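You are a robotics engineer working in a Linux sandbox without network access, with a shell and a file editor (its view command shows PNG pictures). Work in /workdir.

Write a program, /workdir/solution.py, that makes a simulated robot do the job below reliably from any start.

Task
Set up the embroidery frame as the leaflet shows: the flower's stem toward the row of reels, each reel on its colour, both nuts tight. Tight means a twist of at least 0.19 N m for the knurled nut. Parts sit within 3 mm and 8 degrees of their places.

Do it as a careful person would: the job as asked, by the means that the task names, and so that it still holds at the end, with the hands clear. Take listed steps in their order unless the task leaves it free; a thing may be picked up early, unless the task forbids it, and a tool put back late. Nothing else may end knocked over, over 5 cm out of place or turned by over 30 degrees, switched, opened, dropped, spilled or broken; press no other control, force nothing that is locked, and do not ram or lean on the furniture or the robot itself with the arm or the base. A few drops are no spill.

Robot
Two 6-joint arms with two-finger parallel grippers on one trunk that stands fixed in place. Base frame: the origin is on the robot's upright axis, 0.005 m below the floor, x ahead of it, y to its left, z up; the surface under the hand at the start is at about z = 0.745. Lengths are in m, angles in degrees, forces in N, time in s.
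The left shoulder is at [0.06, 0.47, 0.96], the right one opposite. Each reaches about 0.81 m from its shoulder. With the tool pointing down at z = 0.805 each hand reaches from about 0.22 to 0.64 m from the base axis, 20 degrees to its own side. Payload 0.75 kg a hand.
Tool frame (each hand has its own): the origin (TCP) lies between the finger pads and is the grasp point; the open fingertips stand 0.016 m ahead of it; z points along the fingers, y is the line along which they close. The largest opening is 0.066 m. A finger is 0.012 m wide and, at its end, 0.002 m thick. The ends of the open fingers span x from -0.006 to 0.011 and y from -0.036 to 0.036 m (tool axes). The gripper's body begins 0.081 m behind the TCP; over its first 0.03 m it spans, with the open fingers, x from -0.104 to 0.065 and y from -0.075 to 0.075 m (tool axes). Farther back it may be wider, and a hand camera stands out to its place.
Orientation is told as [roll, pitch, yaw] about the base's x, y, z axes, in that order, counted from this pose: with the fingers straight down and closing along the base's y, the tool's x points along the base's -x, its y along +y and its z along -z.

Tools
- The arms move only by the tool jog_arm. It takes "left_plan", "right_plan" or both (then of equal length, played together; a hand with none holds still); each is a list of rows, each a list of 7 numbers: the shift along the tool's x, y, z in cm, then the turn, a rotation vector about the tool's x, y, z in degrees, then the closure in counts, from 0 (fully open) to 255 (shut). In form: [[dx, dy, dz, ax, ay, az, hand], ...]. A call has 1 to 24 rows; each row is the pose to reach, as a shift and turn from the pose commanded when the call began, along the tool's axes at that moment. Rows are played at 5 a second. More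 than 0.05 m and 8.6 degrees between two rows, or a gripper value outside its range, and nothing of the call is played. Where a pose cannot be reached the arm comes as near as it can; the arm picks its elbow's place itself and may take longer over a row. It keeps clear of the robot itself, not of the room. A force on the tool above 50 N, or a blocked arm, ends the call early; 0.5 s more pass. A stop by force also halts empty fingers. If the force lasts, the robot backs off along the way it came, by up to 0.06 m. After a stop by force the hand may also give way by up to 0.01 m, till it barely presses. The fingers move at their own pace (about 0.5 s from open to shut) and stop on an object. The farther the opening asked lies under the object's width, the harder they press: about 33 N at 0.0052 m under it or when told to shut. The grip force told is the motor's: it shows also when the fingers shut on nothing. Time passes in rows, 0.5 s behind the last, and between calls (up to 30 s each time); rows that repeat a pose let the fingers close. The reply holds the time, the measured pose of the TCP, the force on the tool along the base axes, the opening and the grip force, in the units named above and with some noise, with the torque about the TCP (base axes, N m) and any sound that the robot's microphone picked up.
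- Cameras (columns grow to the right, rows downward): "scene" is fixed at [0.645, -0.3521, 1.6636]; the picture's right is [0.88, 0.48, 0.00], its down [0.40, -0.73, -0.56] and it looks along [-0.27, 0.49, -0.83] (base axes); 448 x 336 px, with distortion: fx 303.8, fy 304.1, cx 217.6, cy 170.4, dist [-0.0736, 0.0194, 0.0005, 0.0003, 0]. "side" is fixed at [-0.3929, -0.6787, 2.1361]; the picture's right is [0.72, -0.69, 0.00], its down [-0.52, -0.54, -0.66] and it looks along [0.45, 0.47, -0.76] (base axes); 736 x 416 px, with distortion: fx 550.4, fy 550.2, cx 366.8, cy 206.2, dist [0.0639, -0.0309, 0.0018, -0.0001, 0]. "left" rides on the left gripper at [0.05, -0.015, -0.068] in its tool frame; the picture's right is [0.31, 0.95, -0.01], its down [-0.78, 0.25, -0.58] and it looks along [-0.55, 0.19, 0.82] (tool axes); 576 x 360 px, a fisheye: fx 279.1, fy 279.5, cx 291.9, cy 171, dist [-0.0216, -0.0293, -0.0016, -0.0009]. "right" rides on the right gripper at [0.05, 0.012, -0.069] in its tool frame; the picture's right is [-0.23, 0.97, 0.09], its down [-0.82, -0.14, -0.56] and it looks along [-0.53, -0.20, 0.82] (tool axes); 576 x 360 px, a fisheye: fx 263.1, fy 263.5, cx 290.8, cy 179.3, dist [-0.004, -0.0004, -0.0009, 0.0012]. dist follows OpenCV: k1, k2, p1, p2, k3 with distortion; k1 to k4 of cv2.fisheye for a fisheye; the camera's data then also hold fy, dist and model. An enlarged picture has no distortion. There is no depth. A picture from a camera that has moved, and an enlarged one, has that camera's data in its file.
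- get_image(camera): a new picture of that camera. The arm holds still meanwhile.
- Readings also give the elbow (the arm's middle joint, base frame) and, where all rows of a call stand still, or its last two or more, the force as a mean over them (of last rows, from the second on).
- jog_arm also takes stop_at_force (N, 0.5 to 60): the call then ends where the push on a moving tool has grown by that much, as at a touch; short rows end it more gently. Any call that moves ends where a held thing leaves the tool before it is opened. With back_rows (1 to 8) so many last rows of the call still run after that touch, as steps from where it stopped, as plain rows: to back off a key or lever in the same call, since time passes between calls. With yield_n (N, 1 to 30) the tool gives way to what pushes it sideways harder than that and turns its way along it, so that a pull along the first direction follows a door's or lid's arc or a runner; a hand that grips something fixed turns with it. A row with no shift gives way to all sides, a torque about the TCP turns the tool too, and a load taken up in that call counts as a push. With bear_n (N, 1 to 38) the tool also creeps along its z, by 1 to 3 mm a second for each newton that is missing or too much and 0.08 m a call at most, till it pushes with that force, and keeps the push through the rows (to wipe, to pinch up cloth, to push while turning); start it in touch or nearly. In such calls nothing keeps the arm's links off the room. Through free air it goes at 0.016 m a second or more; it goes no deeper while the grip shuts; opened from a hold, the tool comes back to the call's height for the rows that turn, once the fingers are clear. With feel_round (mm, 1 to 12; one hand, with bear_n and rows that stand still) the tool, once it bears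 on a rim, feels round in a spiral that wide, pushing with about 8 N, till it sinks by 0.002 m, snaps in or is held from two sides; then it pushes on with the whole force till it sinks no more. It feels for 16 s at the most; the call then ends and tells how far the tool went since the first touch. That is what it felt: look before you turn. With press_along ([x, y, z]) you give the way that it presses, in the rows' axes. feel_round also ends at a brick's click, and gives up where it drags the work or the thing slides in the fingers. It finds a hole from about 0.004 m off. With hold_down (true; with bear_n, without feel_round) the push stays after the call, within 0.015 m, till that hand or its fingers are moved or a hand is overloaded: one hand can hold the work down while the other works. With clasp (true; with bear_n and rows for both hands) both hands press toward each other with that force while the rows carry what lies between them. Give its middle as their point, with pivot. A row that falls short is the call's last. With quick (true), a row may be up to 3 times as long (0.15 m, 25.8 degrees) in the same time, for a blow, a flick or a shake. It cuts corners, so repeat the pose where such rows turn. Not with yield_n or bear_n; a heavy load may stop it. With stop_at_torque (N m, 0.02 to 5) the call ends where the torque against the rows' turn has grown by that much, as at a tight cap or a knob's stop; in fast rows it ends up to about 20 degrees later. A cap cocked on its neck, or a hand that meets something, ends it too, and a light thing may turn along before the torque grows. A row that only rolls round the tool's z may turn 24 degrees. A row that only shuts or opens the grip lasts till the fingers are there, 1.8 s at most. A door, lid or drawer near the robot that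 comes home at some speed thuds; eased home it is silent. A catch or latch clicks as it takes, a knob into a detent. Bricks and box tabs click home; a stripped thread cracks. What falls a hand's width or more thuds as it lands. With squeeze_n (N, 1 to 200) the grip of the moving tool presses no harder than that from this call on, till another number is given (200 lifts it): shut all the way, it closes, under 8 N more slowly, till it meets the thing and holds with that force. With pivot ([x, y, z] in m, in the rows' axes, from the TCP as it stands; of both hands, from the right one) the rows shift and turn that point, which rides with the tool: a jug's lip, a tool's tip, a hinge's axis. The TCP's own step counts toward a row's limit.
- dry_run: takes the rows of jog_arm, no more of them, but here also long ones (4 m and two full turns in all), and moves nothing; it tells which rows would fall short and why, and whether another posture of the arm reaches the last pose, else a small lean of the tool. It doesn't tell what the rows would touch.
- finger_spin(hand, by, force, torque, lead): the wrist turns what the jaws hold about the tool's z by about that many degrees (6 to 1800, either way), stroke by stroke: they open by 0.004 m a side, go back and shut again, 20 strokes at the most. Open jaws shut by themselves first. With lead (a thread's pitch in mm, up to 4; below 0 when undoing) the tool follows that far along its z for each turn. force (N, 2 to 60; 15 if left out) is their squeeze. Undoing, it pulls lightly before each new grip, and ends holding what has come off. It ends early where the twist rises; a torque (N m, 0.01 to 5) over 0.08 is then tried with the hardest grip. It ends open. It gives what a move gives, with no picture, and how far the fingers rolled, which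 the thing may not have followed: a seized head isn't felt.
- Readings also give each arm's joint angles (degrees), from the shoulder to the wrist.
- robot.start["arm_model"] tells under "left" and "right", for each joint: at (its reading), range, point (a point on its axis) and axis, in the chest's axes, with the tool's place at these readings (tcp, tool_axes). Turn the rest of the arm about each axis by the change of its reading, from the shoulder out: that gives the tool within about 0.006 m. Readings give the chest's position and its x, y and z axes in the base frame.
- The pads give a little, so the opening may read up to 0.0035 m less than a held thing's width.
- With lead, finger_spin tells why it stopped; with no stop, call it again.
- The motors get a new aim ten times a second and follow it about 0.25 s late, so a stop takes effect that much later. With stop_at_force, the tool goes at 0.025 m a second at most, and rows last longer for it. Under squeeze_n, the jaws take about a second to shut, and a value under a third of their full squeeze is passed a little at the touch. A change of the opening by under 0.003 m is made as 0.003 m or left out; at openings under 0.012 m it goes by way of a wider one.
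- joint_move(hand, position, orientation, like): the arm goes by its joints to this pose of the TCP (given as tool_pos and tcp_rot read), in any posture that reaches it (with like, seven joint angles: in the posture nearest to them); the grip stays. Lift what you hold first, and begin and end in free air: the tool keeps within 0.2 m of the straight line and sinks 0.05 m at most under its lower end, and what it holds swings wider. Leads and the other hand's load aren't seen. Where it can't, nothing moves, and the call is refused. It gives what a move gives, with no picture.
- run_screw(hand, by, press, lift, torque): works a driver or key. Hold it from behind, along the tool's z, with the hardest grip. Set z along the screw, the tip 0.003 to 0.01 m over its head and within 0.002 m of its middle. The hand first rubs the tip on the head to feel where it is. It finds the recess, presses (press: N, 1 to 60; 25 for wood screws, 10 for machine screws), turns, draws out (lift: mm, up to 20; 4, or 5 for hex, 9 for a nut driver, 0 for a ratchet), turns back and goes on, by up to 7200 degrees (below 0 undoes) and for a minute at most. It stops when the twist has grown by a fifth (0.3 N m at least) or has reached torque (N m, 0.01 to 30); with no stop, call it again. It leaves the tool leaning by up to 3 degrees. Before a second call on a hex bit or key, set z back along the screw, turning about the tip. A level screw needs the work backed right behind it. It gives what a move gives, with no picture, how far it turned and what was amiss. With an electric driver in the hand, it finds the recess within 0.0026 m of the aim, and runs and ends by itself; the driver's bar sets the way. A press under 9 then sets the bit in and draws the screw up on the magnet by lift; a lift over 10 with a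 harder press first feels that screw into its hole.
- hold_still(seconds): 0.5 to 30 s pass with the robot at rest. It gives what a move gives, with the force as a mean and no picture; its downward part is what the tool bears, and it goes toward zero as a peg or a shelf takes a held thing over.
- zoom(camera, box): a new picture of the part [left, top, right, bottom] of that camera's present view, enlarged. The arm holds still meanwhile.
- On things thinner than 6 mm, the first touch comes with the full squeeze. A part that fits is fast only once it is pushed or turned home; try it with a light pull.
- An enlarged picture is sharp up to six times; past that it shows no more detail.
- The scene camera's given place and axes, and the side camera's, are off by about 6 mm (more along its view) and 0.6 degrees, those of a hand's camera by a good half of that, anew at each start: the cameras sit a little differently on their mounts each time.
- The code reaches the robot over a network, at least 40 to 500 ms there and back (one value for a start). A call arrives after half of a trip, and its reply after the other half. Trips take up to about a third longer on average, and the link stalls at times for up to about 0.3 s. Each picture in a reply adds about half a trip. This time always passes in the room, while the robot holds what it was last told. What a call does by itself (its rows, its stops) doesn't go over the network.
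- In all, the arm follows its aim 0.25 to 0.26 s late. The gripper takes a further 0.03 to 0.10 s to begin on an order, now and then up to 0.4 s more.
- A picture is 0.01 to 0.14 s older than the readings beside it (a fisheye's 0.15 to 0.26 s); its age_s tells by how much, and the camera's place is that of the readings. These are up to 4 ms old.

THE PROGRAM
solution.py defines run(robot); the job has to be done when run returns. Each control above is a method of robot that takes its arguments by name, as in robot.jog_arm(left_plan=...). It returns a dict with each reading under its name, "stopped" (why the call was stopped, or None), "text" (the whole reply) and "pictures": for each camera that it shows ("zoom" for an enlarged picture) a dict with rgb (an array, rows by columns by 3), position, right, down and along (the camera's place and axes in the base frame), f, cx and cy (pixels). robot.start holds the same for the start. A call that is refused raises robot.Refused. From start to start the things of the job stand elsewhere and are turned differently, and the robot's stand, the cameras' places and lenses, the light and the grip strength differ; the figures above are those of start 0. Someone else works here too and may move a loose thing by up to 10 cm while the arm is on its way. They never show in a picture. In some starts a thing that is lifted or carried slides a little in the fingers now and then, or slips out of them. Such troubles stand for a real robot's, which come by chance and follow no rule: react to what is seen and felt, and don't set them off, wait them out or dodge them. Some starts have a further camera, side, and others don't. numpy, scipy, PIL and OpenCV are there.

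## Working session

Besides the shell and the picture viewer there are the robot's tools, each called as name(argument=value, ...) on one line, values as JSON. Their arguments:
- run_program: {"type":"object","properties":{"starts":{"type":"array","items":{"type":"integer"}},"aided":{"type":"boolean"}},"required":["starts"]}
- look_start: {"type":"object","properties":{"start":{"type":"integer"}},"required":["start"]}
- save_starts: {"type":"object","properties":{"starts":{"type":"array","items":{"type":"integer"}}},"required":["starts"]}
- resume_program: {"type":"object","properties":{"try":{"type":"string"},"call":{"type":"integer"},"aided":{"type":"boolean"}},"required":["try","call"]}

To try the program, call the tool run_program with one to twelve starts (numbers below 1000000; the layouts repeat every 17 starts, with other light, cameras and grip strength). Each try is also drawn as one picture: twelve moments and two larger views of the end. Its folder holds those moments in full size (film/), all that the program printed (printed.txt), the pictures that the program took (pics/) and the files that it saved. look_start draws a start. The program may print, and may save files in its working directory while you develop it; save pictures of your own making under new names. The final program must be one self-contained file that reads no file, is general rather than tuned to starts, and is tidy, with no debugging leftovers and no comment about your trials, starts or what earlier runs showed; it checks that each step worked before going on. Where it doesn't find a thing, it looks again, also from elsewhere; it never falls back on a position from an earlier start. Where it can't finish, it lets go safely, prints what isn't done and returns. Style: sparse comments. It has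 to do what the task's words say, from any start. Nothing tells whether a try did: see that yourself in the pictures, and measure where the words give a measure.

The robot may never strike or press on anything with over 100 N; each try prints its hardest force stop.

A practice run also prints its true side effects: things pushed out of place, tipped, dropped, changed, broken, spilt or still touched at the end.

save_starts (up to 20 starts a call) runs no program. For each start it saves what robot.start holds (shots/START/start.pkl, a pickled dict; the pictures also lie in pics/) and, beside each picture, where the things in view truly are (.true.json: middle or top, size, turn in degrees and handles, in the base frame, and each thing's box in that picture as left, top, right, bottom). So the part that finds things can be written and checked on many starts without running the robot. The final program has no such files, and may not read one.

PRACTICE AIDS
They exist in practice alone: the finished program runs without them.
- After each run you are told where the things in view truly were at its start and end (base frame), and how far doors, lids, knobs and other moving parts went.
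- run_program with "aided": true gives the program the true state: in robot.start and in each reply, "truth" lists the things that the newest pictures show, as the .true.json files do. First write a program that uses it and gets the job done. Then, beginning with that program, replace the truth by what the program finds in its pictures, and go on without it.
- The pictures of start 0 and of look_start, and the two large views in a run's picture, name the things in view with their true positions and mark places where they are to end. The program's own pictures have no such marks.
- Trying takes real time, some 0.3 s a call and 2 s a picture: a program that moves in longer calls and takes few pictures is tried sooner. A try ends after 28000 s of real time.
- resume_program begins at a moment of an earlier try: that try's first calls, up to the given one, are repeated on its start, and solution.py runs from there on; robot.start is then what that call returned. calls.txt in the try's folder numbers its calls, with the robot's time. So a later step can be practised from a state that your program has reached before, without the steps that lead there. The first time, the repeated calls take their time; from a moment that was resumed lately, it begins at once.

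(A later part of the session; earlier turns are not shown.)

run_program(starts=[227,230,231,232,233,234,235,236,237,238,239,243], aided=true)

```text
start 227: the program ran to its end; ended at 1265 s after 662 calls; force stops 0; side effects: none; picture: runs/035_start227/film.png
truly, at the start (base frame, m): hoop frame base middle [0.42, 0.202, 0.788], turned -75.0 degrees; frame post middle [0.304, -0.047, 0.757], turned -108.0 degrees; frame post middle [0.595, -0.139, 0.757], turned -97.0 degrees; hoop cradle middle [0.306, 0.451, 0.743], turned -89.0 degrees; hooped flower embroidery middle [0.599, 0.521, 0.741], turned -41.0 degrees; clamp ring middle [0.523, -0.012, 0.738], turned 54.0 degrees; yellow floss reel middle [0.349, -0.081, 0.752], turned -66.0 degrees; pink floss reel middle [0.487, -0.147, 0.752], turned 4.0 degrees; green floss reel middle [0.419, -0.071, 0.752], turned 140.0 degrees; pincushion middle [0.406, -0.161, 0.751], turned -94.0 degrees; knurled nut middle [0.288, 0.047, 0.741], turned -172.0 degrees; knurled nut middle [0.338, -0.163, 0.741], turned -30.0 degrees; pencil cup middle [0.328, 0.708, 0.781], turned -125.0 degrees
truly, at the end (base frame, m): hoop frame base middle [0.418, 0.2, 0.788], turned -77.0 degrees; frame post middle [0.429, 0.291, 0.78], turned -46.0 degrees; frame post middle [0.468, 0.123, 0.78], turned -26.0 degrees; hoop cradle middle [0.448, 0.206, 0.814], turned -77.0 degrees; hooped flower embroidery middle [0.447, 0.207, 0.816], turned -77.0 degrees; clamp ring middle [0.448, 0.206, 0.829], turned 103.0 degrees; yellow floss reel middle [0.325, 0.276, 0.775], turned -111.0 degrees; pink floss reel middle [0.335, 0.234, 0.775], turned 62.0 degrees; green floss reel middle [0.345, 0.192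, 0.775], turned -130.0 degrees; pincushion middle [0.367, 0.115, 0.774], turned -20.0 degrees; knurled nut middle [0.428, 0.291, 0.84], turned -92.0 degrees; knurled nut middle [0.468, 0.123, 0.84], turned 60.0 degrees; blank card middle [0.428, -0.539, 0.746], turned -119.0 degrees; pencil cup middle [0.328, 0.708, 0.781], turned -125.0 degrees
The frame is set up.
calls 662, real 1848 s, cpu 65 s

start 230: the program ran to its end; ended at 1582 s after 650 calls; force stops 0; side effects: none; picture: runs/035_start230/film.png
truly, at the start (base frame, m): hoop frame base middle [0.379, 0.101, 0.794], turned -84.0 degrees; frame post middle [0.318, -0.097, 0.765], turned 16.0 degrees; frame post middle [0.357, -0.204, 0.765], turned -48.0 degrees; hoop cradle middle [0.265, 0.37, 0.751], turned -108.0 degrees; hooped flower embroidery middle [0.464, -0.101, 0.749], turned 17.0 degrees; clamp ring middle [0.503, 0.391, 0.746], turned 35.0 degrees; yellow floss reel middle [0.365, -0.143, 0.759], turned 95.0 degrees; green floss reel middle [0.501, 0.201, 0.759], turned -135.0 degrees; pink floss reel middle [0.547, -0.242, 0.759], turned -99.0 degrees; pincushion middle [0.385, -0.322, 0.758], turned 2.0 degrees; knurled nut middle [0.37, -0.267, 0.748], turned -90.0 degrees; knurled nut middle [0.524, -0.172, 0.748], turned 14.0 degrees; embroidery frame leaflet middle [0.676, 0.082, 0.874], turned -78.0 degrees
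truly, at the end (base frame, m): hoop frame base middle [0.377, 0.102, 0.794], turned -84.0 degrees; frame post middle [0.398, 0.188, 0.787], turned 28.0 degrees; frame post middle [0.416, 0.023, 0.787], turned -102.0 degrees; hoop cradle middle [0.407, 0.105, 0.819], turned -84.0 degrees; hooped flower embroidery middle [0.407, 0.106, 0.821], turned -84.0 degrees; clamp ring middle [0.407, 0.105, 0.833], turned -84.0 degrees; yellow floss reel middle [0.297, 0.186, 0.781], turned 41.0 degrees; green floss reel middle [0.302, 0.145, 0.781], turned -143.0 degrees; pink floss reel middle [0.307, 0.104, 0.781], turned -46.0 degrees; pincushion middle [0.319, 0.026, 0.781], turned 113.0 degrees; knurled nut middle [0.398, 0.188, 0.845], turned -97.0 degrees; knurled nut middle [0.416, 0.022, 0.845], turned -87.0 degrees; blank card middle [0.46, -0.585, 0.754], turned -47.0 degrees; pencil cup middle [0.628, -0.358, 0.789], turned -166.0 degrees
The frame is set up.
calls 650, real 1895 s, cpu 60 s

start 231: the program ran to its end; ended at 1464 s after 756 calls; force stops 0; side effects: none; picture: runs/035_start231/film.png
truly, at the start (base frame, m): hoop frame base middle [0.394, -0.106, 0.802], turned -90.0 degrees; frame post middle [0.39, -0.446, 0.771], turned -83.0 degrees; frame post middle [0.265, -0.34, 0.771], turned -64.0 degrees; hoop cradle middle [0.306, 0.207, 0.756], turned -78.0 degrees; hooped flower embroidery middle [0.52, -0.36, 0.754], turned -46.0 degrees; clamp ring middle [0.543, 0.224, 0.751], turned 48.0 degrees; yellow floss reel middle [0.545, -0.117, 0.765], turned 1.0 degrees; green floss reel middle [0.35, -0.276, 0.765], turned 51.0 degrees; pink floss reel middle [0.384, -0.337, 0.765], turned 27.0 degrees; pincushion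 middle [0.402, -0.278, 0.764], turned 87.0 degrees; knurled nut middle [0.387, -0.514, 0.754], turned -93.0 degrees; knurled nut middle [0.455, -0.492, 0.754], turned 178.0 degrees; pencil cup middle [0.68, 0.132, 0.794], turned -178.0 degrees; embroidery frame leaflet middle [0.695, -0.174, 0.879], turned -86.0 degrees
truly, at the end (base frame, m): hoop frame base middle [0.388, -0.107, 0.802], turned -91.0 degrees; frame post middle [0.422, -0.02, 0.794], turned -11.0 degrees; frame post middle [0.417, -0.195, 0.794], turned -82.0 degrees; hoop cradle middle [0.419, -0.107, 0.828], turned 88.0 degrees; hooped flower embroidery middle [0.42, -0.108, 0.83], turned -91.0 degrees; clamp ring middle [0.42, -0.107, 0.843], turned 88.0 degrees; yellow floss reel middle [0.317, -0.008, 0.788], turned -8.0 degrees; green floss reel middle [0.316, -0.052, 0.788], turned 140.0 degrees; pink floss reel middle [0.315, -0.095, 0.788], turned 58.0 degrees; pincushion middle [0.317, -0.178, 0.787], turned 86.0 degrees; knurled nut middle [0.417, -0.195, 0.855], turned 133.0 degrees; knurled nut middle [0.421, -0.021, 0.855], turned 107.0 degrees; bead box middle [0.264, 0.634, 0.766], turned -78.0 degrees; chalk box middle [0.373, 0.642, 0.755], turned -170.0 degrees; mailer leaflet middle [0.637, 0.592, 0.879], turned -86.0 degrees; pink mailer right inner wall middle [0.321, 0.745, 0.748], turned to 0.0 degrees (shut 90.0, open 0.0)
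truly, parts that move: pink mailer right inner wall turns from 90 (shut) to 0 (open) degrees: 0 at the start, 0 to 0 on the way, 0 at the end
The frame is set up.
calls 756, real 2027 s, cpu 98 s

start 232: the program ran to its end; ended at 1140 s after 567 calls; force stops 0; side effects: none; picture: runs/035_start232/film.png
truly, at the start (base frame, m): hoop frame base middle [0.453, -0.122, 0.789], turned -78.0 degrees; frame post middle [0.39, -0.531, 0.757], turned -85.0 degrees; frame post middle [0.52, -0.526, 0.757], turned -98.0 degrees; hoop cradle middle [0.362, 0.163, 0.743], turned -83.0 degrees; hooped flower embroidery middle [0.6, -0.316, 0.74], turned -85.0 degrees; clamp ring middle [0.559, 0.218, 0.737], turned 109.0 degrees; pink floss reel middle [0.414, -0.312, 0.751], turned -68.0 degrees; green floss reel middle [0.479, -0.337, 0.751], turned -157.0 degrees; yellow floss reel middle [0.43, -0.418, 0.751], turned -93.0 degrees; pincushion middle [0.634, -0.223, 0.751], turned 20.0 degrees; knurled nut middle [0.646, -0.488, 0.74], turned 38.0 degrees; knurled nut middle [0.567, -0.489, 0.74], turned 162.0 degrees; embroidery frame leaflet middle [0.763, -0.17, 0.865], turned -80.0 degrees
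truly, at the end (base frame, m): hoop frame base middle [0.451, -0.119, 0.789], turned -79.0 degrees; frame post middle [0.5, -0.2, 0.781], turned -57.0 degrees; frame post middle [0.464, -0.026, 0.781], turned -11.0 degrees; hoop cradle middle [0.482, -0.113, 0.815], turned -79.0 degrees; hooped flower embroidery middle [0.481, -0.113, 0.817], turned -81.0 degrees; clamp ring middle [0.483, -0.113, 0.83], turned 102.0 degrees; pink floss reel middle [0.358, -0.037, 0.775], turned -41.0 degrees; green floss reel middle [0.367, -0.081, 0.775], turned -145.0 degrees; yellow floss reel middle [0.376, -0.125, 0.775], turned -36.0 degrees; pincushion middle [0.396, -0.206, 0.774], turned 93.0 degrees; knurled nut middle [0.5, -0.2, 0.843], turned 55.0 degrees; knurled nut middle [0.465, -0.026, 0.843], turned -135.0 degrees; chalk box middle [0.362, 0.61, 0.754], turned -164.0 degrees; bead box middle [0.253, 0.591, 0.741], turned -72.0 degrees; mailer leaflet middle [0.631, 0.586, 0.865], turned -80.0 degrees; pink mailer right inner wall middle [0.299, 0.707, 0.734], turned to 0.0 degrees (shut 90.0, open 0.0)
truly, parts that move: pink mailer right inner wall turns from 90 (shut) to 0 (open) degrees: 0 at the start, 0 to 0 on the way, 0 at the end
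The frame is set up.
calls 567, real 1557 s, cpu 72 s

start 233: the program ran to its end; ended at 1808 s after 829 calls; force stops 0; side effects: none; picture: runs/035_start233/film.png
truly, at the start (base frame, m): hoop frame base middle [0.473, 0.049, 0.803], turned 174.0 degrees; frame post middle [0.343, -0.183, 0.769], turned -107.0 degrees; frame post middle [0.31, -0.242, 0.769], turned -120.0 degrees; hoop cradle middle [0.434, 0.348, 0.754], turned -83.0 degrees; hooped flower embroidery middle [0.713, 0.37, 0.752], turned -7.0 degrees; clamp ring middle [0.533, -0.218, 0.748], turned 84.0 degrees; green floss reel middle [0.457, -0.379, 0.763], turned 5.0 degrees; pink floss reel middle [0.422, -0.236, 0.763], turned 153.0 degrees; yellow floss reel middle [0.583, -0.376, 0.763], turned 61.0 degrees; pincushion middle [0.371, -0.357, 0.762], turned -11.0 degrees; knurled nut middle [0.362, -0.287, 0.751], turned -85.0 degrees; knurled nut middle [0.431, -0.139, 0.751], turned 44.0 degrees
truly, at the end (base frame, m): hoop frame base middle [0.484, 0.054, 0.803], turned 173.0 degrees; frame post middle [0.572, 0.009, 0.794], turned 175.0 degrees; frame post middle [0.388, 0.032, 0.794], turned -141.0 degrees; hoop cradle middle [0.48, 0.02, 0.83], turned -7.0 degrees; hooped flower embroidery middle [0.481, 0.021, 0.832], turned 172.0 degrees; clamp ring middle [0.48, 0.02, 0.846], turned 173.0 degrees; green floss reel middle [0.596, 0.119, 0.788], turned 106.0 degrees; pink floss reel middle [0.55, 0.125, 0.788], turned -106.0 degrees; yellow floss reel middle [0.503, 0.13, 0.788], turned 129.0 degrees; pincushion middle [0.415, 0.136, 0.787], turned 102.0 degrees; knurled nut middle [0.572, 0.009, 0.859], turned -94.0 degrees; knurled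 nut middle [0.387, 0.032, 0.859], turned -25.0 degrees; grey thread cone middle [0.545, 0.572, 0.801], turned 110.0 degrees; blank card middle [0.334, -0.713, 0.756], turned -90.0 degrees
The frame is set up.
calls 829, real 2167 s, cpu 106 s

start 234: the program ran to its end; ended at 1160 s after 573 calls; force stops 0; side effects: none; picture: runs/035_start234/film.png
truly, at the start (base frame, m): hoop frame base middle [0.447, 0.178, 0.802], turned -97.0 degrees; frame post middle [0.284, -0.088, 0.77], turned -93.0 degrees; frame post middle [0.278, 0.121, 0.77], turned -174.0 degrees; hoop cradle middle [0.384, 0.432, 0.755], turned -66.0 degrees; hooped flower embroidery middle [0.49, -0.115, 0.753], turned -48.0 degrees; clamp ring middle [0.63, 0.424, 0.75], turned 165.0 degrees; yellow floss reel middle [0.26, -0.183, 0.764], turned -55.0 degrees; pink floss reel middle [0.51, -0.265, 0.764], turned 118.0 degrees; green floss reel middle [0.318, -0.039, 0.764], turned 47.0 degrees; pincushion middle [0.369, -0.126, 0.763], turned -174.0 degrees; knurled nut middle [0.286, 0.046, 0.753], turned 99.0 degrees; knurled nut middle [0.312, -0.182, 0.753], turned -85.0 degrees; embroidery frame leaflet middle [0.714, 0.028, 0.878], turned -95.0 degrees
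truly, at the end (base frame, m): hoop frame base middle [0.447, 0.179, 0.802], turned -97.0 degrees; frame post middle [0.489, 0.263, 0.794], turned -69.0 degrees; frame post middle [0.467, 0.087, 0.794], turned -136.0 degrees; hoop cradle middle [0.479, 0.174, 0.828], turned -97.0 degrees; hooped flower embroidery middle [0.479, 0.174, 0.83], turned -96.0 degrees; clamp ring middle [0.479, 0.175, 0.843], turned 83.0 degrees; yellow floss reel middle [0.385, 0.286, 0.788], turned 58.0 degrees; pink floss reel middle [0.379, 0.241, 0.788], turned -160.0 degrees; green floss reel middle [0.374, 0.197, 0.788], turned 55.0 degrees; pincushion middle [0.367, 0.113, 0.787], turned 164.0 degrees; knurled nut middle [0.489, 0.263, 0.856], turned 102.0 degrees; knurled nut middle [0.468, 0.086, 0.856], turned 158.0 degrees; blank card middle [0.36, -0.606, 0.758], turned -60.0 degrees; pattern card middle [0.59, -0.601, 0.758], turned -58.0 degrees
The frame is set up.
calls 573, real 1327 s, cpu 99 s

start 235: the program ran to its end; ended at 1734 s after 672 calls; force stops 0; side effects: none; picture: runs/035_start235/film.png
truly, at the start (base frame, m): hoop frame base middle [0.405, 0.166, 0.805], turned -89.0 degrees; frame post middle [0.339, -0.16, 0.772], turned -85.0 degrees; frame post middle [0.248, -0.084, 0.772], turned -98.0 degrees; hoop cradle middle [0.262, 0.444, 0.756], turned -94.0 degrees; hooped flower embroidery middle [0.478, -0.102, 0.754], turned -63.0 degrees; clamp ring middle [0.58, 0.434, 0.751], turned 39.0 degrees; yellow floss reel middle [0.224, -0.008, 0.765], turned 143.0 degrees; green floss reel middle [0.431, -0.231, 0.765], turned -125.0 degrees; pink floss reel middle [0.24, 0.081, 0.765], turned -117.0 degrees; pincushion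 middle [0.351, -0.051, 0.765], turned -86.0 degrees; knurled nut middle [0.225, -0.24, 0.754], turned -134.0 degrees; knurled nut middle [0.335, -0.27, 0.754], turned -113.0 degrees; grey thread cone middle [0.386, 0.673, 0.804], turned -76.0 degrees; embroidery frame leaflet middle [0.653, 0.059, 0.878], turned -89.0 degrees
truly, at the end (base frame, m): hoop frame base middle [0.406, 0.166, 0.805], turned -90.0 degrees; frame post middle [0.44, 0.072, 0.797], turned -11.0 degrees; frame post middle [0.441, 0.259, 0.797], turned -39.0 degrees; hoop cradle middle [0.441, 0.165, 0.833], turned -90.0 degrees; hooped flower embroidery middle [0.441, 0.167, 0.835], turned -94.0 degrees; clamp ring middle [0.44, 0.165, 0.849], turned -91.0 degrees; yellow floss reel middle [0.328, 0.27, 0.791], turned -97.0 degrees; green floss reel middle [0.328, 0.223, 0.791], turned -96.0 degrees; pink floss reel middle [0.327, 0.177, 0.791], turned -5.0 degrees; pincushion middle [0.331, 0.088, 0.79], turned -43.0 degrees; knurled nut middle [0.44, 0.072, 0.862], turned 163.0 degrees; knurled nut middle [0.441, 0.26, 0.862], turned -1.0 degrees; grey thread cone middle [0.386, 0.673, 0.804], turned -76.0 degrees; blank card middle [0.308, -0.603, 0.759], turned -102.0 degrees
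The frame is set up.
calls 672, real 2006 s, cpu 106 s

start 236: the program ran to its end; ended at 1276 s after 613 calls; force stops 0; side effects: none; picture: runs/035_start236/film.png
truly, at the start (base frame, m): hoop frame base middle [0.415, 0.02, 0.79], turned 104.0 degrees; frame post middle [0.379, -0.378, 0.757], turned 65.0 degrees; frame post middle [0.322, -0.167, 0.757], turned -49.0 degrees; hoop cradle middle [0.266, 0.283, 0.742], turned -77.0 degrees; hooped flower embroidery middle [0.562, -0.222, 0.74], turned -37.0 degrees; clamp ring middle [0.514, 0.276, 0.736], turned 17.0 degrees; yellow floss reel middle [0.449, -0.377, 0.751], turned 85.0 degrees; pink floss reel middle [0.363, -0.246, 0.751], turned -118.0 degrees; green floss reel middle [0.421, -0.322, 0.751], turned -36.0 degrees; pincushion middle [0.542, 0.162, 0.75], turned 21.0 degrees; knurled nut middle [0.383, -0.16, 0.739], turned -107.0 degrees; knurled nut middle [0.528, -0.344, 0.739], turned -34.0 degrees; embroidery frame leaflet middle [0.717, -0.017, 0.864], turned -78.0 degrees
truly, at the end (base frame, m): hoop frame base middle [0.411, 0.019, 0.79], turned 103.0 degrees; frame post middle [0.357, 0.1, 0.782], turned 179.0 degrees; frame post middle [0.4, -0.079, 0.782], turned -77.0 degrees; hoop cradle middle [0.379, 0.011, 0.818], turned -77.0 degrees; hooped flower embroidery middle [0.38, 0.012, 0.82], turned 104.0 degrees; clamp ring middle [0.379, 0.011, 0.833], turned -77.0 degrees; yellow floss reel middle [0.511, -0.063, 0.776], turned 172.0 degrees; pink floss reel middle [0.5, -0.018, 0.776], turned -136.0 degrees; green floss reel middle [0.489, 0.027, 0.776], turned 79.0 degrees; pincushion middle [0.465, 0.11, 0.775], turned 20.0 degrees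; knurled nut middle [0.4, -0.079, 0.846], turned 120.0 degrees; knurled nut middle [0.357, 0.101, 0.846], turned 30.0 degrees; chalk box middle [0.293, 0.751, 0.76], turned -68.0 degrees; mailer leaflet middle [0.563, 0.735, 0.864], turned -78.0 degrees
The frame is set up.
calls 613, real 1680 s, cpu 55 s

start 237: the program ran to its end; ended at 1169 s after 604 calls; force stops 0; side effects: none; picture: runs/035_start237/film.png
truly, at the start (base frame, m): hoop frame base middle [0.398, 0.057, 0.799], turned -85.0 degrees; frame post middle [0.32, -0.203, 0.764], turned -74.0 degrees; frame post middle [0.259, -0.319, 0.764], turned -86.0 degrees; hoop cradle middle [0.279, 0.317, 0.748], turned -96.0 degrees; hooped flower embroidery middle [0.49, -0.2, 0.746], turned -53.0 degrees; clamp ring middle [0.502, 0.352, 0.743], turned 42.0 degrees; yellow floss reel middle [0.359, -0.177, 0.758], turned -51.0 degrees; pink floss reel middle [0.346, -0.242, 0.758], turned -92.0 degrees; green floss reel middle [0.232, -0.123, 0.758], turned 39.0 degrees; pincushion middle [0.396, -0.356, 0.757], turned -76.0 degrees; knurled nut middle [0.461, -0.393, 0.745], turned 170.0 degrees; knurled nut middle [0.464, -0.316, 0.745], turned 128.0 degrees; embroidery frame leaflet middle [0.663, -0.062, 0.87], turned -87.0 degrees
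truly, at the end (base frame, m): hoop frame base middle [0.398, 0.056, 0.799], turned -86.0 degrees; frame post middle [0.44, -0.038, 0.79], turned -115.0 degrees; frame post middle [0.425, 0.154, 0.79], turned -53.0 degrees; hoop cradle middle [0.432, 0.059, 0.827], turned 94.0 degrees; hooped flower embroidery middle [0.432, 0.059, 0.829], turned -86.0 degrees; clamp ring middle [0.433, 0.058, 0.843], turned -86.0 degrees; yellow floss reel middle [0.309, 0.157, 0.783], turned -137.0 degrees; pink floss reel middle [0.312, 0.109, 0.783], turned -133.0 degrees; green floss reel middle [0.316, 0.061, 0.783], turned -77.0 degrees; pincushion middle [0.327, -0.03, 0.782], turned -12.0 degrees; knurled nut middle [0.44, -0.037, 0.857], turned -178.0 degrees; knurled nut middle [0.425, 0.155, 0.857], turned -179.0 degrees; grey thread cone middle [0.466, 0.639, 0.799], turned 152.0 degrees; blank card middle [0.344, -0.705, 0.75], turned -70.0 degrees
The frame is set up.
calls 604, real 1290 s, cpu 65 s

start 238: the program ran to its end; ended at 967 s after 457 calls; force stops 0; side effects: none; picture: runs/035_start238/film.png
truly, at the start (base frame, m): hoop frame base middle [0.461, 0.186, 0.799], turned -85.0 degrees; frame post middle [0.381, -0.148, 0.768], turned -134.0 degrees; frame post middle [0.34, -0.019, 0.768], turned -80.0 degrees; hoop cradle middle [0.336, 0.49, 0.754], turned -85.0 degrees; hooped flower embroidery middle [0.515, -0.099, 0.752], turned -62.0 degrees; clamp ring middle [0.679, 0.453, 0.75], turned -81.0 degrees; yellow floss reel middle [0.332, 0.045, 0.763], turned 160.0 degrees; green floss reel middle [0.284, -0.124, 0.763], turned -112.0 degrees; pink floss reel middle [0.404, -0.199, 0.763], turned -35.0 degrees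; pincushion middle [0.497, -0.205, 0.762], turned -62.0 degrees; knurled nut middle [0.302, -0.197, 0.752], turned 152.0 degrees; knurled nut middle [0.438, -0.239, 0.752], turned -72.0 degrees; embroidery frame leaflet middle [0.715, 0.094, 0.877], turned -93.0 degrees
truly, at the end (base frame, m): hoop frame base middle [0.461, 0.186, 0.799], turned -85.0 degrees; frame post middle [0.5, 0.105, 0.791], turned -51.0 degrees; frame post middle [0.484, 0.274, 0.791], turned -44.0 degrees; hoop cradle middle [0.468, 0.19, 0.789], turned -84.0 degrees; hooped flower embroidery middle [0.515, -0.099, 0.752], turned -62.0 degrees; clamp ring middle [0.679, 0.453, 0.75], turned -81.0 degrees; yellow floss reel middle [0.381, 0.273, 0.785], turned -158.0 degrees; green floss reel middle [0.386, 0.231, 0.785], turned -121.0 degrees; pink floss reel middle [0.389, 0.189, 0.785], turned 15.0 degrees; pincushion middle [0.402, 0.11, 0.785], turned 19.0 degrees; knurled nut middle [0.302, -0.197, 0.752], turned 152.0 degrees; knurled nut middle [0.438, -0.239, 0.752], turned -72.0 degrees; blank card middle [0.342, -0.542, 0.758], turned -85.0 degrees; grey thread cone middle [0.627, -0.367, 0.803], turned -111.0 degrees
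Stopped: the cradle is nowhere to be seen.
Not done: cradle, hoop, ring, nut, nut.
calls 457, real 774 s, cpu 102 s

start 239: the program ran to its end; ended at 1591 s after 861 calls; force stops 0; side effects: none; picture: runs/035_start239/film.png
truly, at the start (base frame, m): hoop frame base middle [0.494, 0.039, 0.806], turned -119.0 degrees; frame post middle [0.355, -0.245, 0.772], turned 156.0 degrees; frame post middle [0.255, -0.325, 0.772], turned -134.0 degrees; hoop cradle middle [0.51, 0.362, 0.756], turned -119.0 degrees; hooped flower embroidery middle [0.502, -0.223, 0.754], turned -71.0 degrees; clamp ring middle [0.731, 0.302, 0.751], turned 17.0 degrees; pink floss reel middle [0.34, -0.288, 0.765], turned 118.0 degrees; green floss reel middle [0.48, -0.384, 0.765], turned 94.0 degrees; yellow floss reel middle [0.298, -0.063, 0.765], turned -101.0 degrees; pincushion middle [0.385, -0.38, 0.765], turned 8.0 degrees; knurled nut middle [0.263, -0.22, 0.753], turned -66.0 degrees; knurled nut middle [0.34, -0.345, 0.753], turned 173.0 degrees; black thread cone middle [0.461, -0.56, 0.808], turned -163.0 degrees; pattern card middle [0.481, -0.743, 0.758], turned -77.0 degrees; blank card middle [0.231, -0.692, 0.758], turned -117.0 degrees
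truly, at the end (base frame, m): hoop frame base middle [0.501, 0.041, 0.806], turned -119.0 degrees; frame post middle [0.579, 0.107, 0.797], turned -128.0 degrees; frame post middle [0.484, -0.059, 0.797], turned 2.0 degrees; hoop cradle middle [0.531, 0.024, 0.835], turned 61.0 degrees; hooped flower embroidery middle [0.531, 0.024, 0.837], turned -120.0 degrees; clamp ring middle [0.531, 0.024, 0.851], turned 61.0 degrees; pink floss reel middle [0.483, 0.174, 0.791], turned 164.0 degrees; green floss reel middle [0.46, 0.132, 0.791], turned 124.0 degrees; yellow floss reel middle [0.436, 0.09, 0.791], turned -114.0 degrees; pincushion middle [0.396, 0.01, 0.79], turned 84.0 degrees; knurled nut middle [0.578, 0.108, 0.864], turned 24.0 degrees; knurled nut middle [0.484, -0.059, 0.864], turned -105.0 degrees; black thread cone middle [0.461, -0.56, 0.808], turned -163.0 degrees; blank card middle [0.231, -0.692, 0.758], turned -117.0 degrees
The frame is set up.
calls 861, real 2234 s, cpu 76 s

start 243: the program ran to its end; ended at 1394 s after 726 calls; force stops 0; side effects: none; picture: runs/035_start243/film.png
truly, at the start (base frame, m): hoop frame base middle [0.412, 0.07, 0.796], turned 172.0 degrees; frame post middle [0.41, -0.308, 0.761], turned -61.0 degrees; frame post middle [0.388, -0.146, 0.761], turned -18.0 degrees; hoop cradle middle [0.361, 0.332, 0.745], turned -106.0 degrees; hooped flower embroidery middle [0.513, -0.183, 0.743], turned -63.0 degrees; clamp ring middle [0.567, 0.362, 0.74], turned -46.0 degrees; green floss reel middle [0.397, -0.209, 0.755], turned 39.0 degrees; yellow floss reel middle [0.306, -0.108, 0.755], turned 176.0 degrees; pink floss reel middle [0.376, -0.371, 0.755], turned -121.0 degrees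; pincushion middle [0.323, -0.287, 0.754], turned -2.0 degrees; knurled nut middle [0.396, -0.253, 0.743], turned 138.0 degrees; knurled nut middle [0.471, -0.3, 0.743], turned -12.0 degrees; black thread cone middle [0.499, -0.511, 0.796], turned -155.0 degrees; embroidery frame leaflet middle [0.726, -0.061, 0.867], turned -90.0 degrees
truly, at the end (base frame, m): hoop frame base middle [0.417, 0.073, 0.796], turned 171.0 degrees; frame post middle [0.316, 0.054, 0.787], turned -56.0 degrees; frame post middle [0.506, 0.024, 0.787], turned 33.0 degrees; hoop cradle middle [0.412, 0.039, 0.825], turned -10.0 degrees; hooped flower embroidery middle [0.412, 0.039, 0.827], turned 171.0 degrees; clamp ring middle [0.411, 0.039, 0.841], turned -9.0 degrees; green floss reel middle [0.536, 0.136, 0.781], turned 43.0 degrees; yellow floss reel middle [0.488, 0.143, 0.781], turned -180.0 degrees; pink floss reel middle [0.441, 0.151, 0.781], turned -100.0 degrees; pincushion middle [0.351, 0.161, 0.78], turned 62.0 degrees; knurled nut middle [0.506, 0.023, 0.854], turned 15.0 degrees; knurled nut middle [0.316, 0.055, 0.854], turned -5.0 degrees; black thread cone middle [0.499, -0.511, 0.796], turned -155.0 degrees; blank card middle [0.361, -0.663, 0.748], turned -81.0 degrees; pencil cup middle [0.555, 0.596, 0.782], turned -145.0 degrees
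The frame is set up.
calls 726, real 1718 s, cpu 68 s
```

```bash
cd /workdir && ls && ls runs | tail -30 && wc -l src/*.py && cat dev/story.sh dev/near.sh
```

```text
__pycache__
dev
o1.txt
o2.txt
ov.py
ov2.py
pics
runs
shots
solution.py
src
start0
t.py
t2.py
029_start214
029_start216
030_start203
031_start203
032_start200
033_start203
034_start200
034_start203
034_start216
034_start221
034_start222
034_start223
034_start224
034_start225
034_start226
034_start227
034_start228
034_start229
035_start227
035_start230
035_start231
035_start232
035_start233
035_start234
035_start235
035_start236
035_start237
035_start238
035_start239
035_start243
  198 src/a_geom.py
  125 src/b_solids.py
   90 src/c_shapes.py
   81 src/d_track.py
  334 src/e_world.py
  211 src/f_find.py
  202 src/g_arm.py
  250 src/h_plan.py
  175 src/i_scout.py
  363 src/j_job.py
 2029 total
#!/bin/bash
# the main events of tries
for r in "$@"; do echo "## $r"; awk '/surveyed/{f=1} f' /workdir/runs/$r/dbg.txt | awk '/SURVEY/{s=1;print} /surveyed/{s=0} !s' | grep "SLIP\|TROUBLE\|carry \|found\|SURVEY\|RETRIEVE\|REFUSED" | sed 's/ [0-9]*s\]/]/; s/  */ /g; s/found \([a-z]*\) \([0-9]\) [a-z]* /found \1 \2 /' | cut -c1-${W:-100}; done
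#!/bin/bash
# near-misses of a batch
for r in /workdir/runs/$1_*; do echo "## ${r##*/}"; awk '/surveyed/{f=1} f' $r/dbg.txt | grep "TROUBLE\|RETRIEVE\|coax\|found\|thud\|SURVEY\|REFUSED" | sed 's/ [0-9]*s\]/]/; s/  */ /g' | cut -c1-${W:-100}; done
```

```bash
cd /workdir && cat src/j_job.py
```

```text
# ---------------------------------------------------------------- the job

SNUG, TIGHT = .13, (.29, .25, .21, .21, .2, .19, .19)
THREADED = ('post', 'cradle', 'ring')
# The points of the wide parts that each have to sink for the part to be on.
PROBES = {'cradle': circle(.09, 2), 'ring': circle(.09, 2), 'hoop': circle(.05, 4)}

# A part's place on the base, and the height of the pin or rim over which it goes there, in mm.
Step = collections.namedtuple('Step', 'body at height mouth')


def weights(across, up, tilt, turn):
    return np.diag(1 / spread(across, up, tilt, turn))


def probes(body):
    return level(PROBES.get(body.kind, np.zeros((1, 2))), 0)


class Job(Scout):
    def __init__(self, robot):
        super().__init__(robot)
        self.tight = {}

    def align(self, arm, present, target, W, tries=5):
        """Corrects the arm until a pose that it carries is at the target, within the weights' reciprocals."""
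        for k in range(tries):
            error = gap(present(), target)
            if norm(W @ error) < 1.2 + .15 * k:
                break
            arm.nudge(error, present()[:3, 3], W)
        return norm(W @ gap(present(), target)) < 3

    def shake(self, body, amount):
        """Allows for a held part having moved between the pads."""
        pad = inverse(self.world.pose(body)) @ self.world.pose(body.parent) @ pose(PAD)
        self.world.loosen(body.slot, np.array([1.5 * MM, .5 * MM, 1.5 * MM, 2 * DEG, 3 * DEG, 1.5 * DEG]) * amount, pad)

    def watch(self, arm, body, loosen):
        """Whether the hand's camera finds a part at its estimated place, or near it."""
        shot = self.rig.picture(arm.hand)
        return body in self.study(shot) or Sight(self.world, shot).retrieve(body, loosen)

    def check_hold(self, arm, body, amount=1.):
        self.shake(body, amount)
        if arm.width < .003 or not self.watch(arm, body, lambda: self.shake(body, 3.5)):
            raise Trouble(f'the {body.kind} is not in the fingers as it should be')
        slide = self.world.x[body.slot]
        pad = apply(inverse(body.local), PAD)
        if norm(apply(twist(slide), pad) - pad) > .009 or norm(slide[3:5]) > 15 * DEG:
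            raise Trouble(f'the {body.kind} has slid in the fingers')

    def clamp(self, arm, body, width):
        arm.grip(0)
        waist = .008 if body.kind == 'post' else 0
        if not -.005 - waist < arm.width - width < .003:
            raise Trouble(f'the fingers closed to {arm.width / MM:.1f} mm on the {body.kind}')

    def pick(self, arm, body, carry):
        world = self.world
        relative = inverse(world.pose(body)) @ carry.source
        skin = apply(carry.source, np.vstack([solid.skin(.02) for solid in body.solids]) * world.scale)
        depth = skin[:, 2].max() - apply(carry.source @ carry.grasp.tool, PAD)[2] + .005

        def target():
            return world.pose(body) @ relative @ carry.grasp.tool

        def pad():
            return arm.tool @ pose(PAD)

        self.travel(arm, raised(target(), depth + .02))
        arm.grip(carry.grasp.width + .012)
        world.jolt(body, spread(1.5, 0, 0, 1))
        if not self.watch(arm, body, lambda: world.jolt(body, spread(5, 0, 0, 5))):
            raise Trouble(f'the {body.kind} is not where it was')
        if norm(gap(target(), carry.source @ carry.grasp.tool)[:3]) > .015:
            return False
        arm.line(raised(target(), depth + .004))
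        self.align(arm, pad, raised(target(), depth + .004) @ pose(PAD), weights(1.8, 4, 2, 3))
        arm.line(raised(target(), .001), .005)
        if not self.align(arm, pad, target() @ pose(PAD), weights(.9, .8, 2, 3), 7):
            raise Trouble(f'the fingers do not get round the {body.kind}')
        self.clamp(arm, body, carry.grasp.width)
        world.put(body, arm.hand, world.pose(body) @ relative, np.zeros(6))
        return True

    def move(self, arm, body, T):
        """The tool's pose that has a held part at T."""
        return T @ inverse(self.world.pose(body)) @ arm.tool

    def locate(self, arm, body, mouth):
        """Looks at a held part against the base, from further cameras if need be; tells whether it is in a mouth."""
        world = self.world
        world.jolt(world.base, spread(.8, 0, 0, .35))
        self.check_hold(arm, body, .5)
        point = world.pose(body)[:3, 3]
        for camera in [HANDS[arm.hand == 'left']] + self.rig.fixed:
            if (camera in world.anchored and world.doubt(body, world.base, point) > .25 * MM
                    and world.in_sight(self.rig.lenses[camera], body) > .25 and self.caught(body, mouth()).any()):
                shot = self.rig.close_up(camera, point, .13 if body.kind in WALLS else .07)
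                share, count = world.observe(shot).get(body, (0, 0))
                if count * (.4 - share) > 8:
                    Sight(world, shot).retrieve(body, lambda: self.shake(body, 3.5))
        return not self.caught(body, mouth()).any()

    def caught(self, body, mouth, lenient=False):
        """How far the probes of a part that have not sunk into a mouth lie from their places; zero for the others."""
        miss = apply(self.world.pose(body), probes(body)) - apply(mouth, probes(body))
        depth = 1.5 if body.kind != 'nut' else -.3 if lenient else .8
        return miss * (miss[:, 2] + norm(miss[:, :2]) > -depth * MM)[:, None]

    def thrust(self, arm, body, mouth, aside, accuracy):
        """Lines a part up over a mouth and lowers it by the shoulder alone, which is exact."""
        world = self.world
        arc = jacobian(arm.hand, arm.q, mouth()[:3, 3])[:, 1]
        arc /= arc[2]

        def hover():
            return pose(mouth()[:3, 3] + [*aside, 0] + arc[:3] * .0055, rot(arc[3:] * .0055) @ mouth()[:3, :3])

        W = weights(accuracy, 2.5, 1, {1: 2, 2: .7 * accuracy}.get(HOLDS[body.kind][1], 15))
        W[[0, 1, 3, 4, 5], 2] = -(W @ arc)[[0, 1, 3, 4, 5]]
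        if abs(gap(world.pose(body), hover())[2]) > .003:
            arm.line(self.move(arm, body, hover()), .005)
        if self.locate(arm, body, mouth):
            return True
        self.align(arm, lambda: world.pose(body), hover(), W, 9)
        sink = gap(world.pose(body), raised(mouth(), -.0065))[2]
        step = np.eye(6)[1] * sink / jacobian(arm.hand, arm.q, mouth()[:3, 3])[2, 1]
        arm.follow([arm.q + step * k / 5 for k in range(1, 6)], learn=False)
        return self.locate(arm, body, mouth)

    def coax(self, arm, body, mouth):
        """Slides a part that rests on the edge of a mouth toward its middle, pressing lightly."""
        T = self.world.pose(body)
        push, levers = -unit(self.caught(body, mouth()) * [1, 1, 0]), probes(body) @ T[:3, :3].T
        shift, turn = push.mean(0), np.cross(levers, push)[:, 2].sum() / ((levers ** 2).sum() + 1e-9)
        ways, depths = (np.interp(range(1, 19), (0, 10, 18), course) * MM for course in ((0, 3.5, 1), (.5, 2.5, 6)))
        arm.along([pose(shift * way - UP * depth) @ turned(arm.tool, T[:3, 3], turn * way)
                   for way, depth in zip(ways, depths)], learn=False)
        self.locate(arm, body, mouth)

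    def enter(self, arm, body, goal, drop):
        """Starts a part on its pins or in its recess, and takes it past the shoulder below the rods' threads."""
        stages = [(drop, .4, iter(np.vstack([np.zeros((3, 2)), circle(1.5 * MM, 5)])))]
        if body.kind in THREADED:
            asides = np.vstack([np.zeros((3, 2)), circle(.5 * MM, 5), circle(.8 * MM, 4)])
            stages.append((drop - THREAD * MM * self.world.scale, .28, iter(asides)))
        while left := [stage for stage in stages if self.caught(body, goal(stage[0]), lenient=True).any()]:
            height, accuracy, asides = left[0]
            aside, mouth = next(asides, None), functools.partial(goal, height)
            if aside is None:
                raise Trouble(f'the {body.kind} does not go on')
            if not self.thrust(arm, body, mouth, aside, accuracy):
                self.coax(arm, body, mouth)

    def release(self, arm, body, parent, T):
        world = self.world
        short = max(gap(T, world.pose(body))[2], 0) / MM
        arm.grip(arm.gape)
        world.put(body, parent, T, spread(1.5, 1 + short, 1, 2) if parent else spread(2, 0, 0, 2))
        arm.line(above(arm.hand, arm.tool, .05), .007 if parent else .0015)
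        world.jolt(world.base, spread(1, 0, 0, .4) * bool(parent))
        if not self.watch(arm, body, lambda: world.jolt(body, spread(3, 6, 3, 4) if parent else spread(8, 0, 0, 8))):
            raise Trouble(f'the {body.kind} is not where it was put')

    def lower(self, arm, body, T):
        for _ in range(3):
            arm.line(self.move(arm, body, raised(T, -.001)), .004, learn=False)
            if gap(T, self.world.pose(body))[2] < .002:
                break

    def turn(self, arm, nut, angle, step, torque, shift=np.zeros(3)):
        """Screws a held nut down by an angle, bearing on the base; tells whether the twist rose to the torque."""
        parts = np.linspace(0, 1, max(round(angle / step), 1) + 1)[1:]
        point = self.world.pose(nut)[:3, 3]
        sinks = PITCH * MM * angle / (2 * np.pi) * parts + np.minimum(np.arange(len(parts)) + 1, 3) * MM
        if lean(arm.tool) > 175.5 * DEG:
            path = arm.q + np.outer(parts * angle, np.eye(6)[5])
            path[:, 1] -= sinks / jacobian(arm.hand, arm.q, point)[2, 1]
            return arm.follow(path, learn=False, stop_at_torque=torque)
        return arm.along([pose(shift * part - UP * sink) @ turned(arm.tool, point, -angle * part)
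                          for part, sink in zip(parts, sinks)], learn=False, stop_at_torque=torque)

    def tighten(self, step):
        """Runs a nut down in strokes until it is snug, then turns it on slowly until it is tight."""
        world, nut = self.world, step.body
        arm, first, notches = self.planner.stroke(self.arms.values(), nut, self.seat(step))
        width, home, snug, stops = 2 * RADIUS['nut'] * MM * world.scale, self.seat(step), False, 0

        def start(notch=0):
            return pose(world.pose(nut)[:3, 3], rot_z(-notch * NOTCH)) @ first

        def look(sunk=0.):
            height = max(gap(self.seat(step), world.pose(nut))[2] - sunk * MM, 0)
            world.put(nut, world.base, raised(self.seat(step), height), spread(.4, .7, .3, 0))
            world.jolt(world.base, spread(1.5, 0, 0, 3 if stops else .7))
            if not self.watch(arm, nut, lambda: world.jolt(nut, spread(1, 3, 3, 0))):
                raise Trouble('the nut is not on its rod')

        self.travel(self.use(arm.hand), raised(start(notches // 2), .03))
        arm.grip(width + .014)
        look()
        arm.line(raised(start(notches // 2), .003), .005)
        for _ in range(12 + 600 // notches):
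            done = round((heading(first @ inverse(arm.tool)) + 2 * NOTCH) % (2 * np.pi) / NOTCH) - 2
            arm.along([raised(start(k), .003) for k in range(done, 0, -1)] + [start()])
            look(PITCH * done * NOTCH / (2 * np.pi) + bool(stops))
            if not self.align(arm, lambda: arm.tool @ pose(PAD), start() @ pose(PAD), weights(.9, 1, 1.2, 6)):
                continue
            self.clamp(arm, nut, width)
            if snug and self.sits(step):
                felt = bool(self.turn(arm, nut, min(notches * NOTCH, 24 * DEG), 1.5 * DEG, TIGHT[:stops][-1]))
                if felt or stops >= len(TIGHT) or abs(gap(home, self.seat(step))[5]) > 17 * DEG:
                    self.tight[nut] = felt
                snug = False
            else:
                drift = np.clip(gap(world.pose(nut), home)[:3], -.003, .003) * [1, 1, 0]
                snug = self.turn(arm, nut, notches * NOTCH, NOTCH, SNUG + .05 * bool(snug), drift)
                stops = stops + 1 if snug else 0
            arm.grip(width + .014)
            if not arm.synchronous:
                arm.synchronise()
            if nut in self.tight:
                arm.line(above(arm.hand, arm.tool, .05), .007)
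                return look()
        raise Trouble('the nut does not get tight')

    def seat(self, step):
        return self.world.pose(self.world.base) @ pose(np.array([*step.at, step.height]) * MM * self.world.scale)

    def sits(self, step):
        body = step.body
        if not body.known or body.missed or body.parent is not self.world.base:
            return False
        T = inverse(self.seat(step)) @ self.world.pose(body)
        period = 2 * np.pi / HOLDS[body.kind][1]
        return (norm(T[:2, 3]) < .003 and T[2, 3] < .0022 and lean(T) < 5 * DEG
                and (body.kind not in WALLS or lean(T) < 1.8 * DEG and abs(wrap(heading(T), period)) < 7.5 * DEG))

    def done(self, step):
        return self.sits(step) and (step.body.kind != 'nut' or step.body in self.tight)

    def advance(self, step):
        """Does the next thing that a step needs."""
        world, body = self.world, step.body
        drop = (step.mouth - step.height) * MM * world.scale
        nearest = min(turns(self.seat(step), HOLDS[body.kind][1]), key=lambda T: norm(gap(T, world.pose(body))))
        miss = apply(world.pose(body), probes(body)) - apply(nearest, probes(body))
        started = body.kind in (*THREADED, 'nut') and (np.abs(miss) < [.003, .003, drop + MM]).all()
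        if body.kind == 'nut' and started:
            return self.tighten(step)
        lift = drop - LEAD_IN * MM if body.kind == 'nut' else 0
        carry, direct = self.planner.carry(body, raised(self.seat(step), lift))
        parent = world.base if started or carry.goal[2, 3] > world.table + .01 else None
        seat, former = inverse(world.pose(parent)) @ (nearest if started else carry.goal), body.parent
        arm = self.use(carry.hand)

        def goal(height):
            return raised(world.pose(parent) @ seat, height)

        if not self.pick(arm, body, carry):
            return
        source, plunge = world.pose(body), (drop - lift) * (direct or started)
        body.places = [raised(seat, height) for height in np.arange(0, plunge + MM, .01) if parent]
        try:
            if not started:
                arm.line(above(arm.hand, arm.tool, .03), .006)
                self.check_hold(arm, body)
                self.travel(arm, self.move(arm, body, goal(plunge + .02)))
                self.check_hold(arm, body)
                if parent and parent.missed:
                    raise Trouble('the base is not where it was')
            if plunge:
                self.enter(arm, body, goal, plunge)
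        except Trouble:
            if arm.width > .003 and not started:
                self.travel(arm, self.move(arm, body, raised(source, .02)))
                self.lower(arm, body, source)
                self.release(arm, body, former, source)
            raise
        if direct and body.kind == 'nut':
            self.turn(arm, body, self.planner.sweep(arm, body, arm.tool, -1) * NOTCH, NOTCH, SNUG)
        else:
            self.lower(arm, body, goal(0))
        self.release(arm, body, parent, goal(0))

    def let_go(self):
        for arm in self.arms.values():
            body, arm.synchronous = self.load(arm), False
            if not arm.opening:
                arm.grip(arm.gape)
            if body:
                T = self.world.pose(body)
                self.world.put(body, None, pose([*T[:2, 3], self.world.table], rot_z(heading(T))), spread(4, 0, 0, 5))
                body.missed = True

    def install(self, step):
        body, failures = step.body, 0
        for _ in range(18):
            try:
                self.search()
                if self.done(step):
                    return
                if not body.known:
                    raise Trouble(f'the {body.kind} is nowhere to be seen')
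                if body.kind == 'nut' and body in self.traced and body.parent is None:
                    self.examine(body)
                self.advance(step)
            except Trouble:
                failures += 1 if body.known else 3
                if failures > 6:
                    raise
                self.let_go()
                body.missed = True
                if failures % 2 == 0 or not body.known:
                    self.orient()
        raise Trouble(f'the {body.kind} does not stay at its place')

    def inspect(self):
        """Looks the frame over; a part that lies open to view but shows in no picture counts as missed."""
        world = self.world
        unseen = {step.body for step in self.steps() if step.body.kind not in ('post', 'cradle')}
        world.jolt(*world.all('hoop'), spread(.7, 0, 0, 3))
        for aspect, hand in itertools.product(self.ASPECTS, HANDS):
            if unseen:
                unseen -= set(self.view(hand, np.mean([world.pose(body)[:3, 3] for body in unseen], 0), *aspect))
        for body in unseen:
            body.missed = True

    def steps(self):
        world, middle, shelf = self.world, np.mean(RODS, 0), BOARD_TOP + HEIGHT['post']
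        ears = shelf + HEIGHT['cradle']
        return [*(Step(*world.all(colour), at, BOARD_TOP, PEG_TOP) for colour, at in zip(world.pegs or FLOSS, PEGS)),
                Step(*world.all('cushion'), WELL, BOARD_TOP, WELL_TOP),
                *(Step(body, at, BOARD_TOP, ROD_TOP) for body, at in zip(world.all('post'), RODS)),
                Step(*world.all('cradle'), middle, shelf, ROD_TOP),
                Step(*world.all('hoop'), middle, shelf + LEDGE, shelf + RIM),
                Step(*world.all('ring'), middle, ears, ROD_TOP),
                *(Step(body, at, ears + HEIGHT['ring'], ROD_TOP) for body, at in zip(world.all('nut'), RODS))]

    def withdraw(self):
        self.let_go()
        for arm in self.arms.values():
            with contextlib.suppress(Trouble):
                self.park(arm)


def run(robot):
    job = Job(robot)
    try:
        job.orient()
        for step in job.steps():
            job.install(step)
        job.inspect()
        for step in job.steps():
            job.install(step)
    except Trouble as trouble:
        print(f'Stopped: {trouble}.')
    job.withdraw()
    left = [step.body.kind + ' reel' * (step.body.kind in FLOSS) for step in job.steps() if not job.done(step)]
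    left += ['the last twist of a nut' for felt in job.tight.values() if not felt]
    print('Not done: ' + ', '.join(left) + '.' if left else 'The frame is set up.')
```

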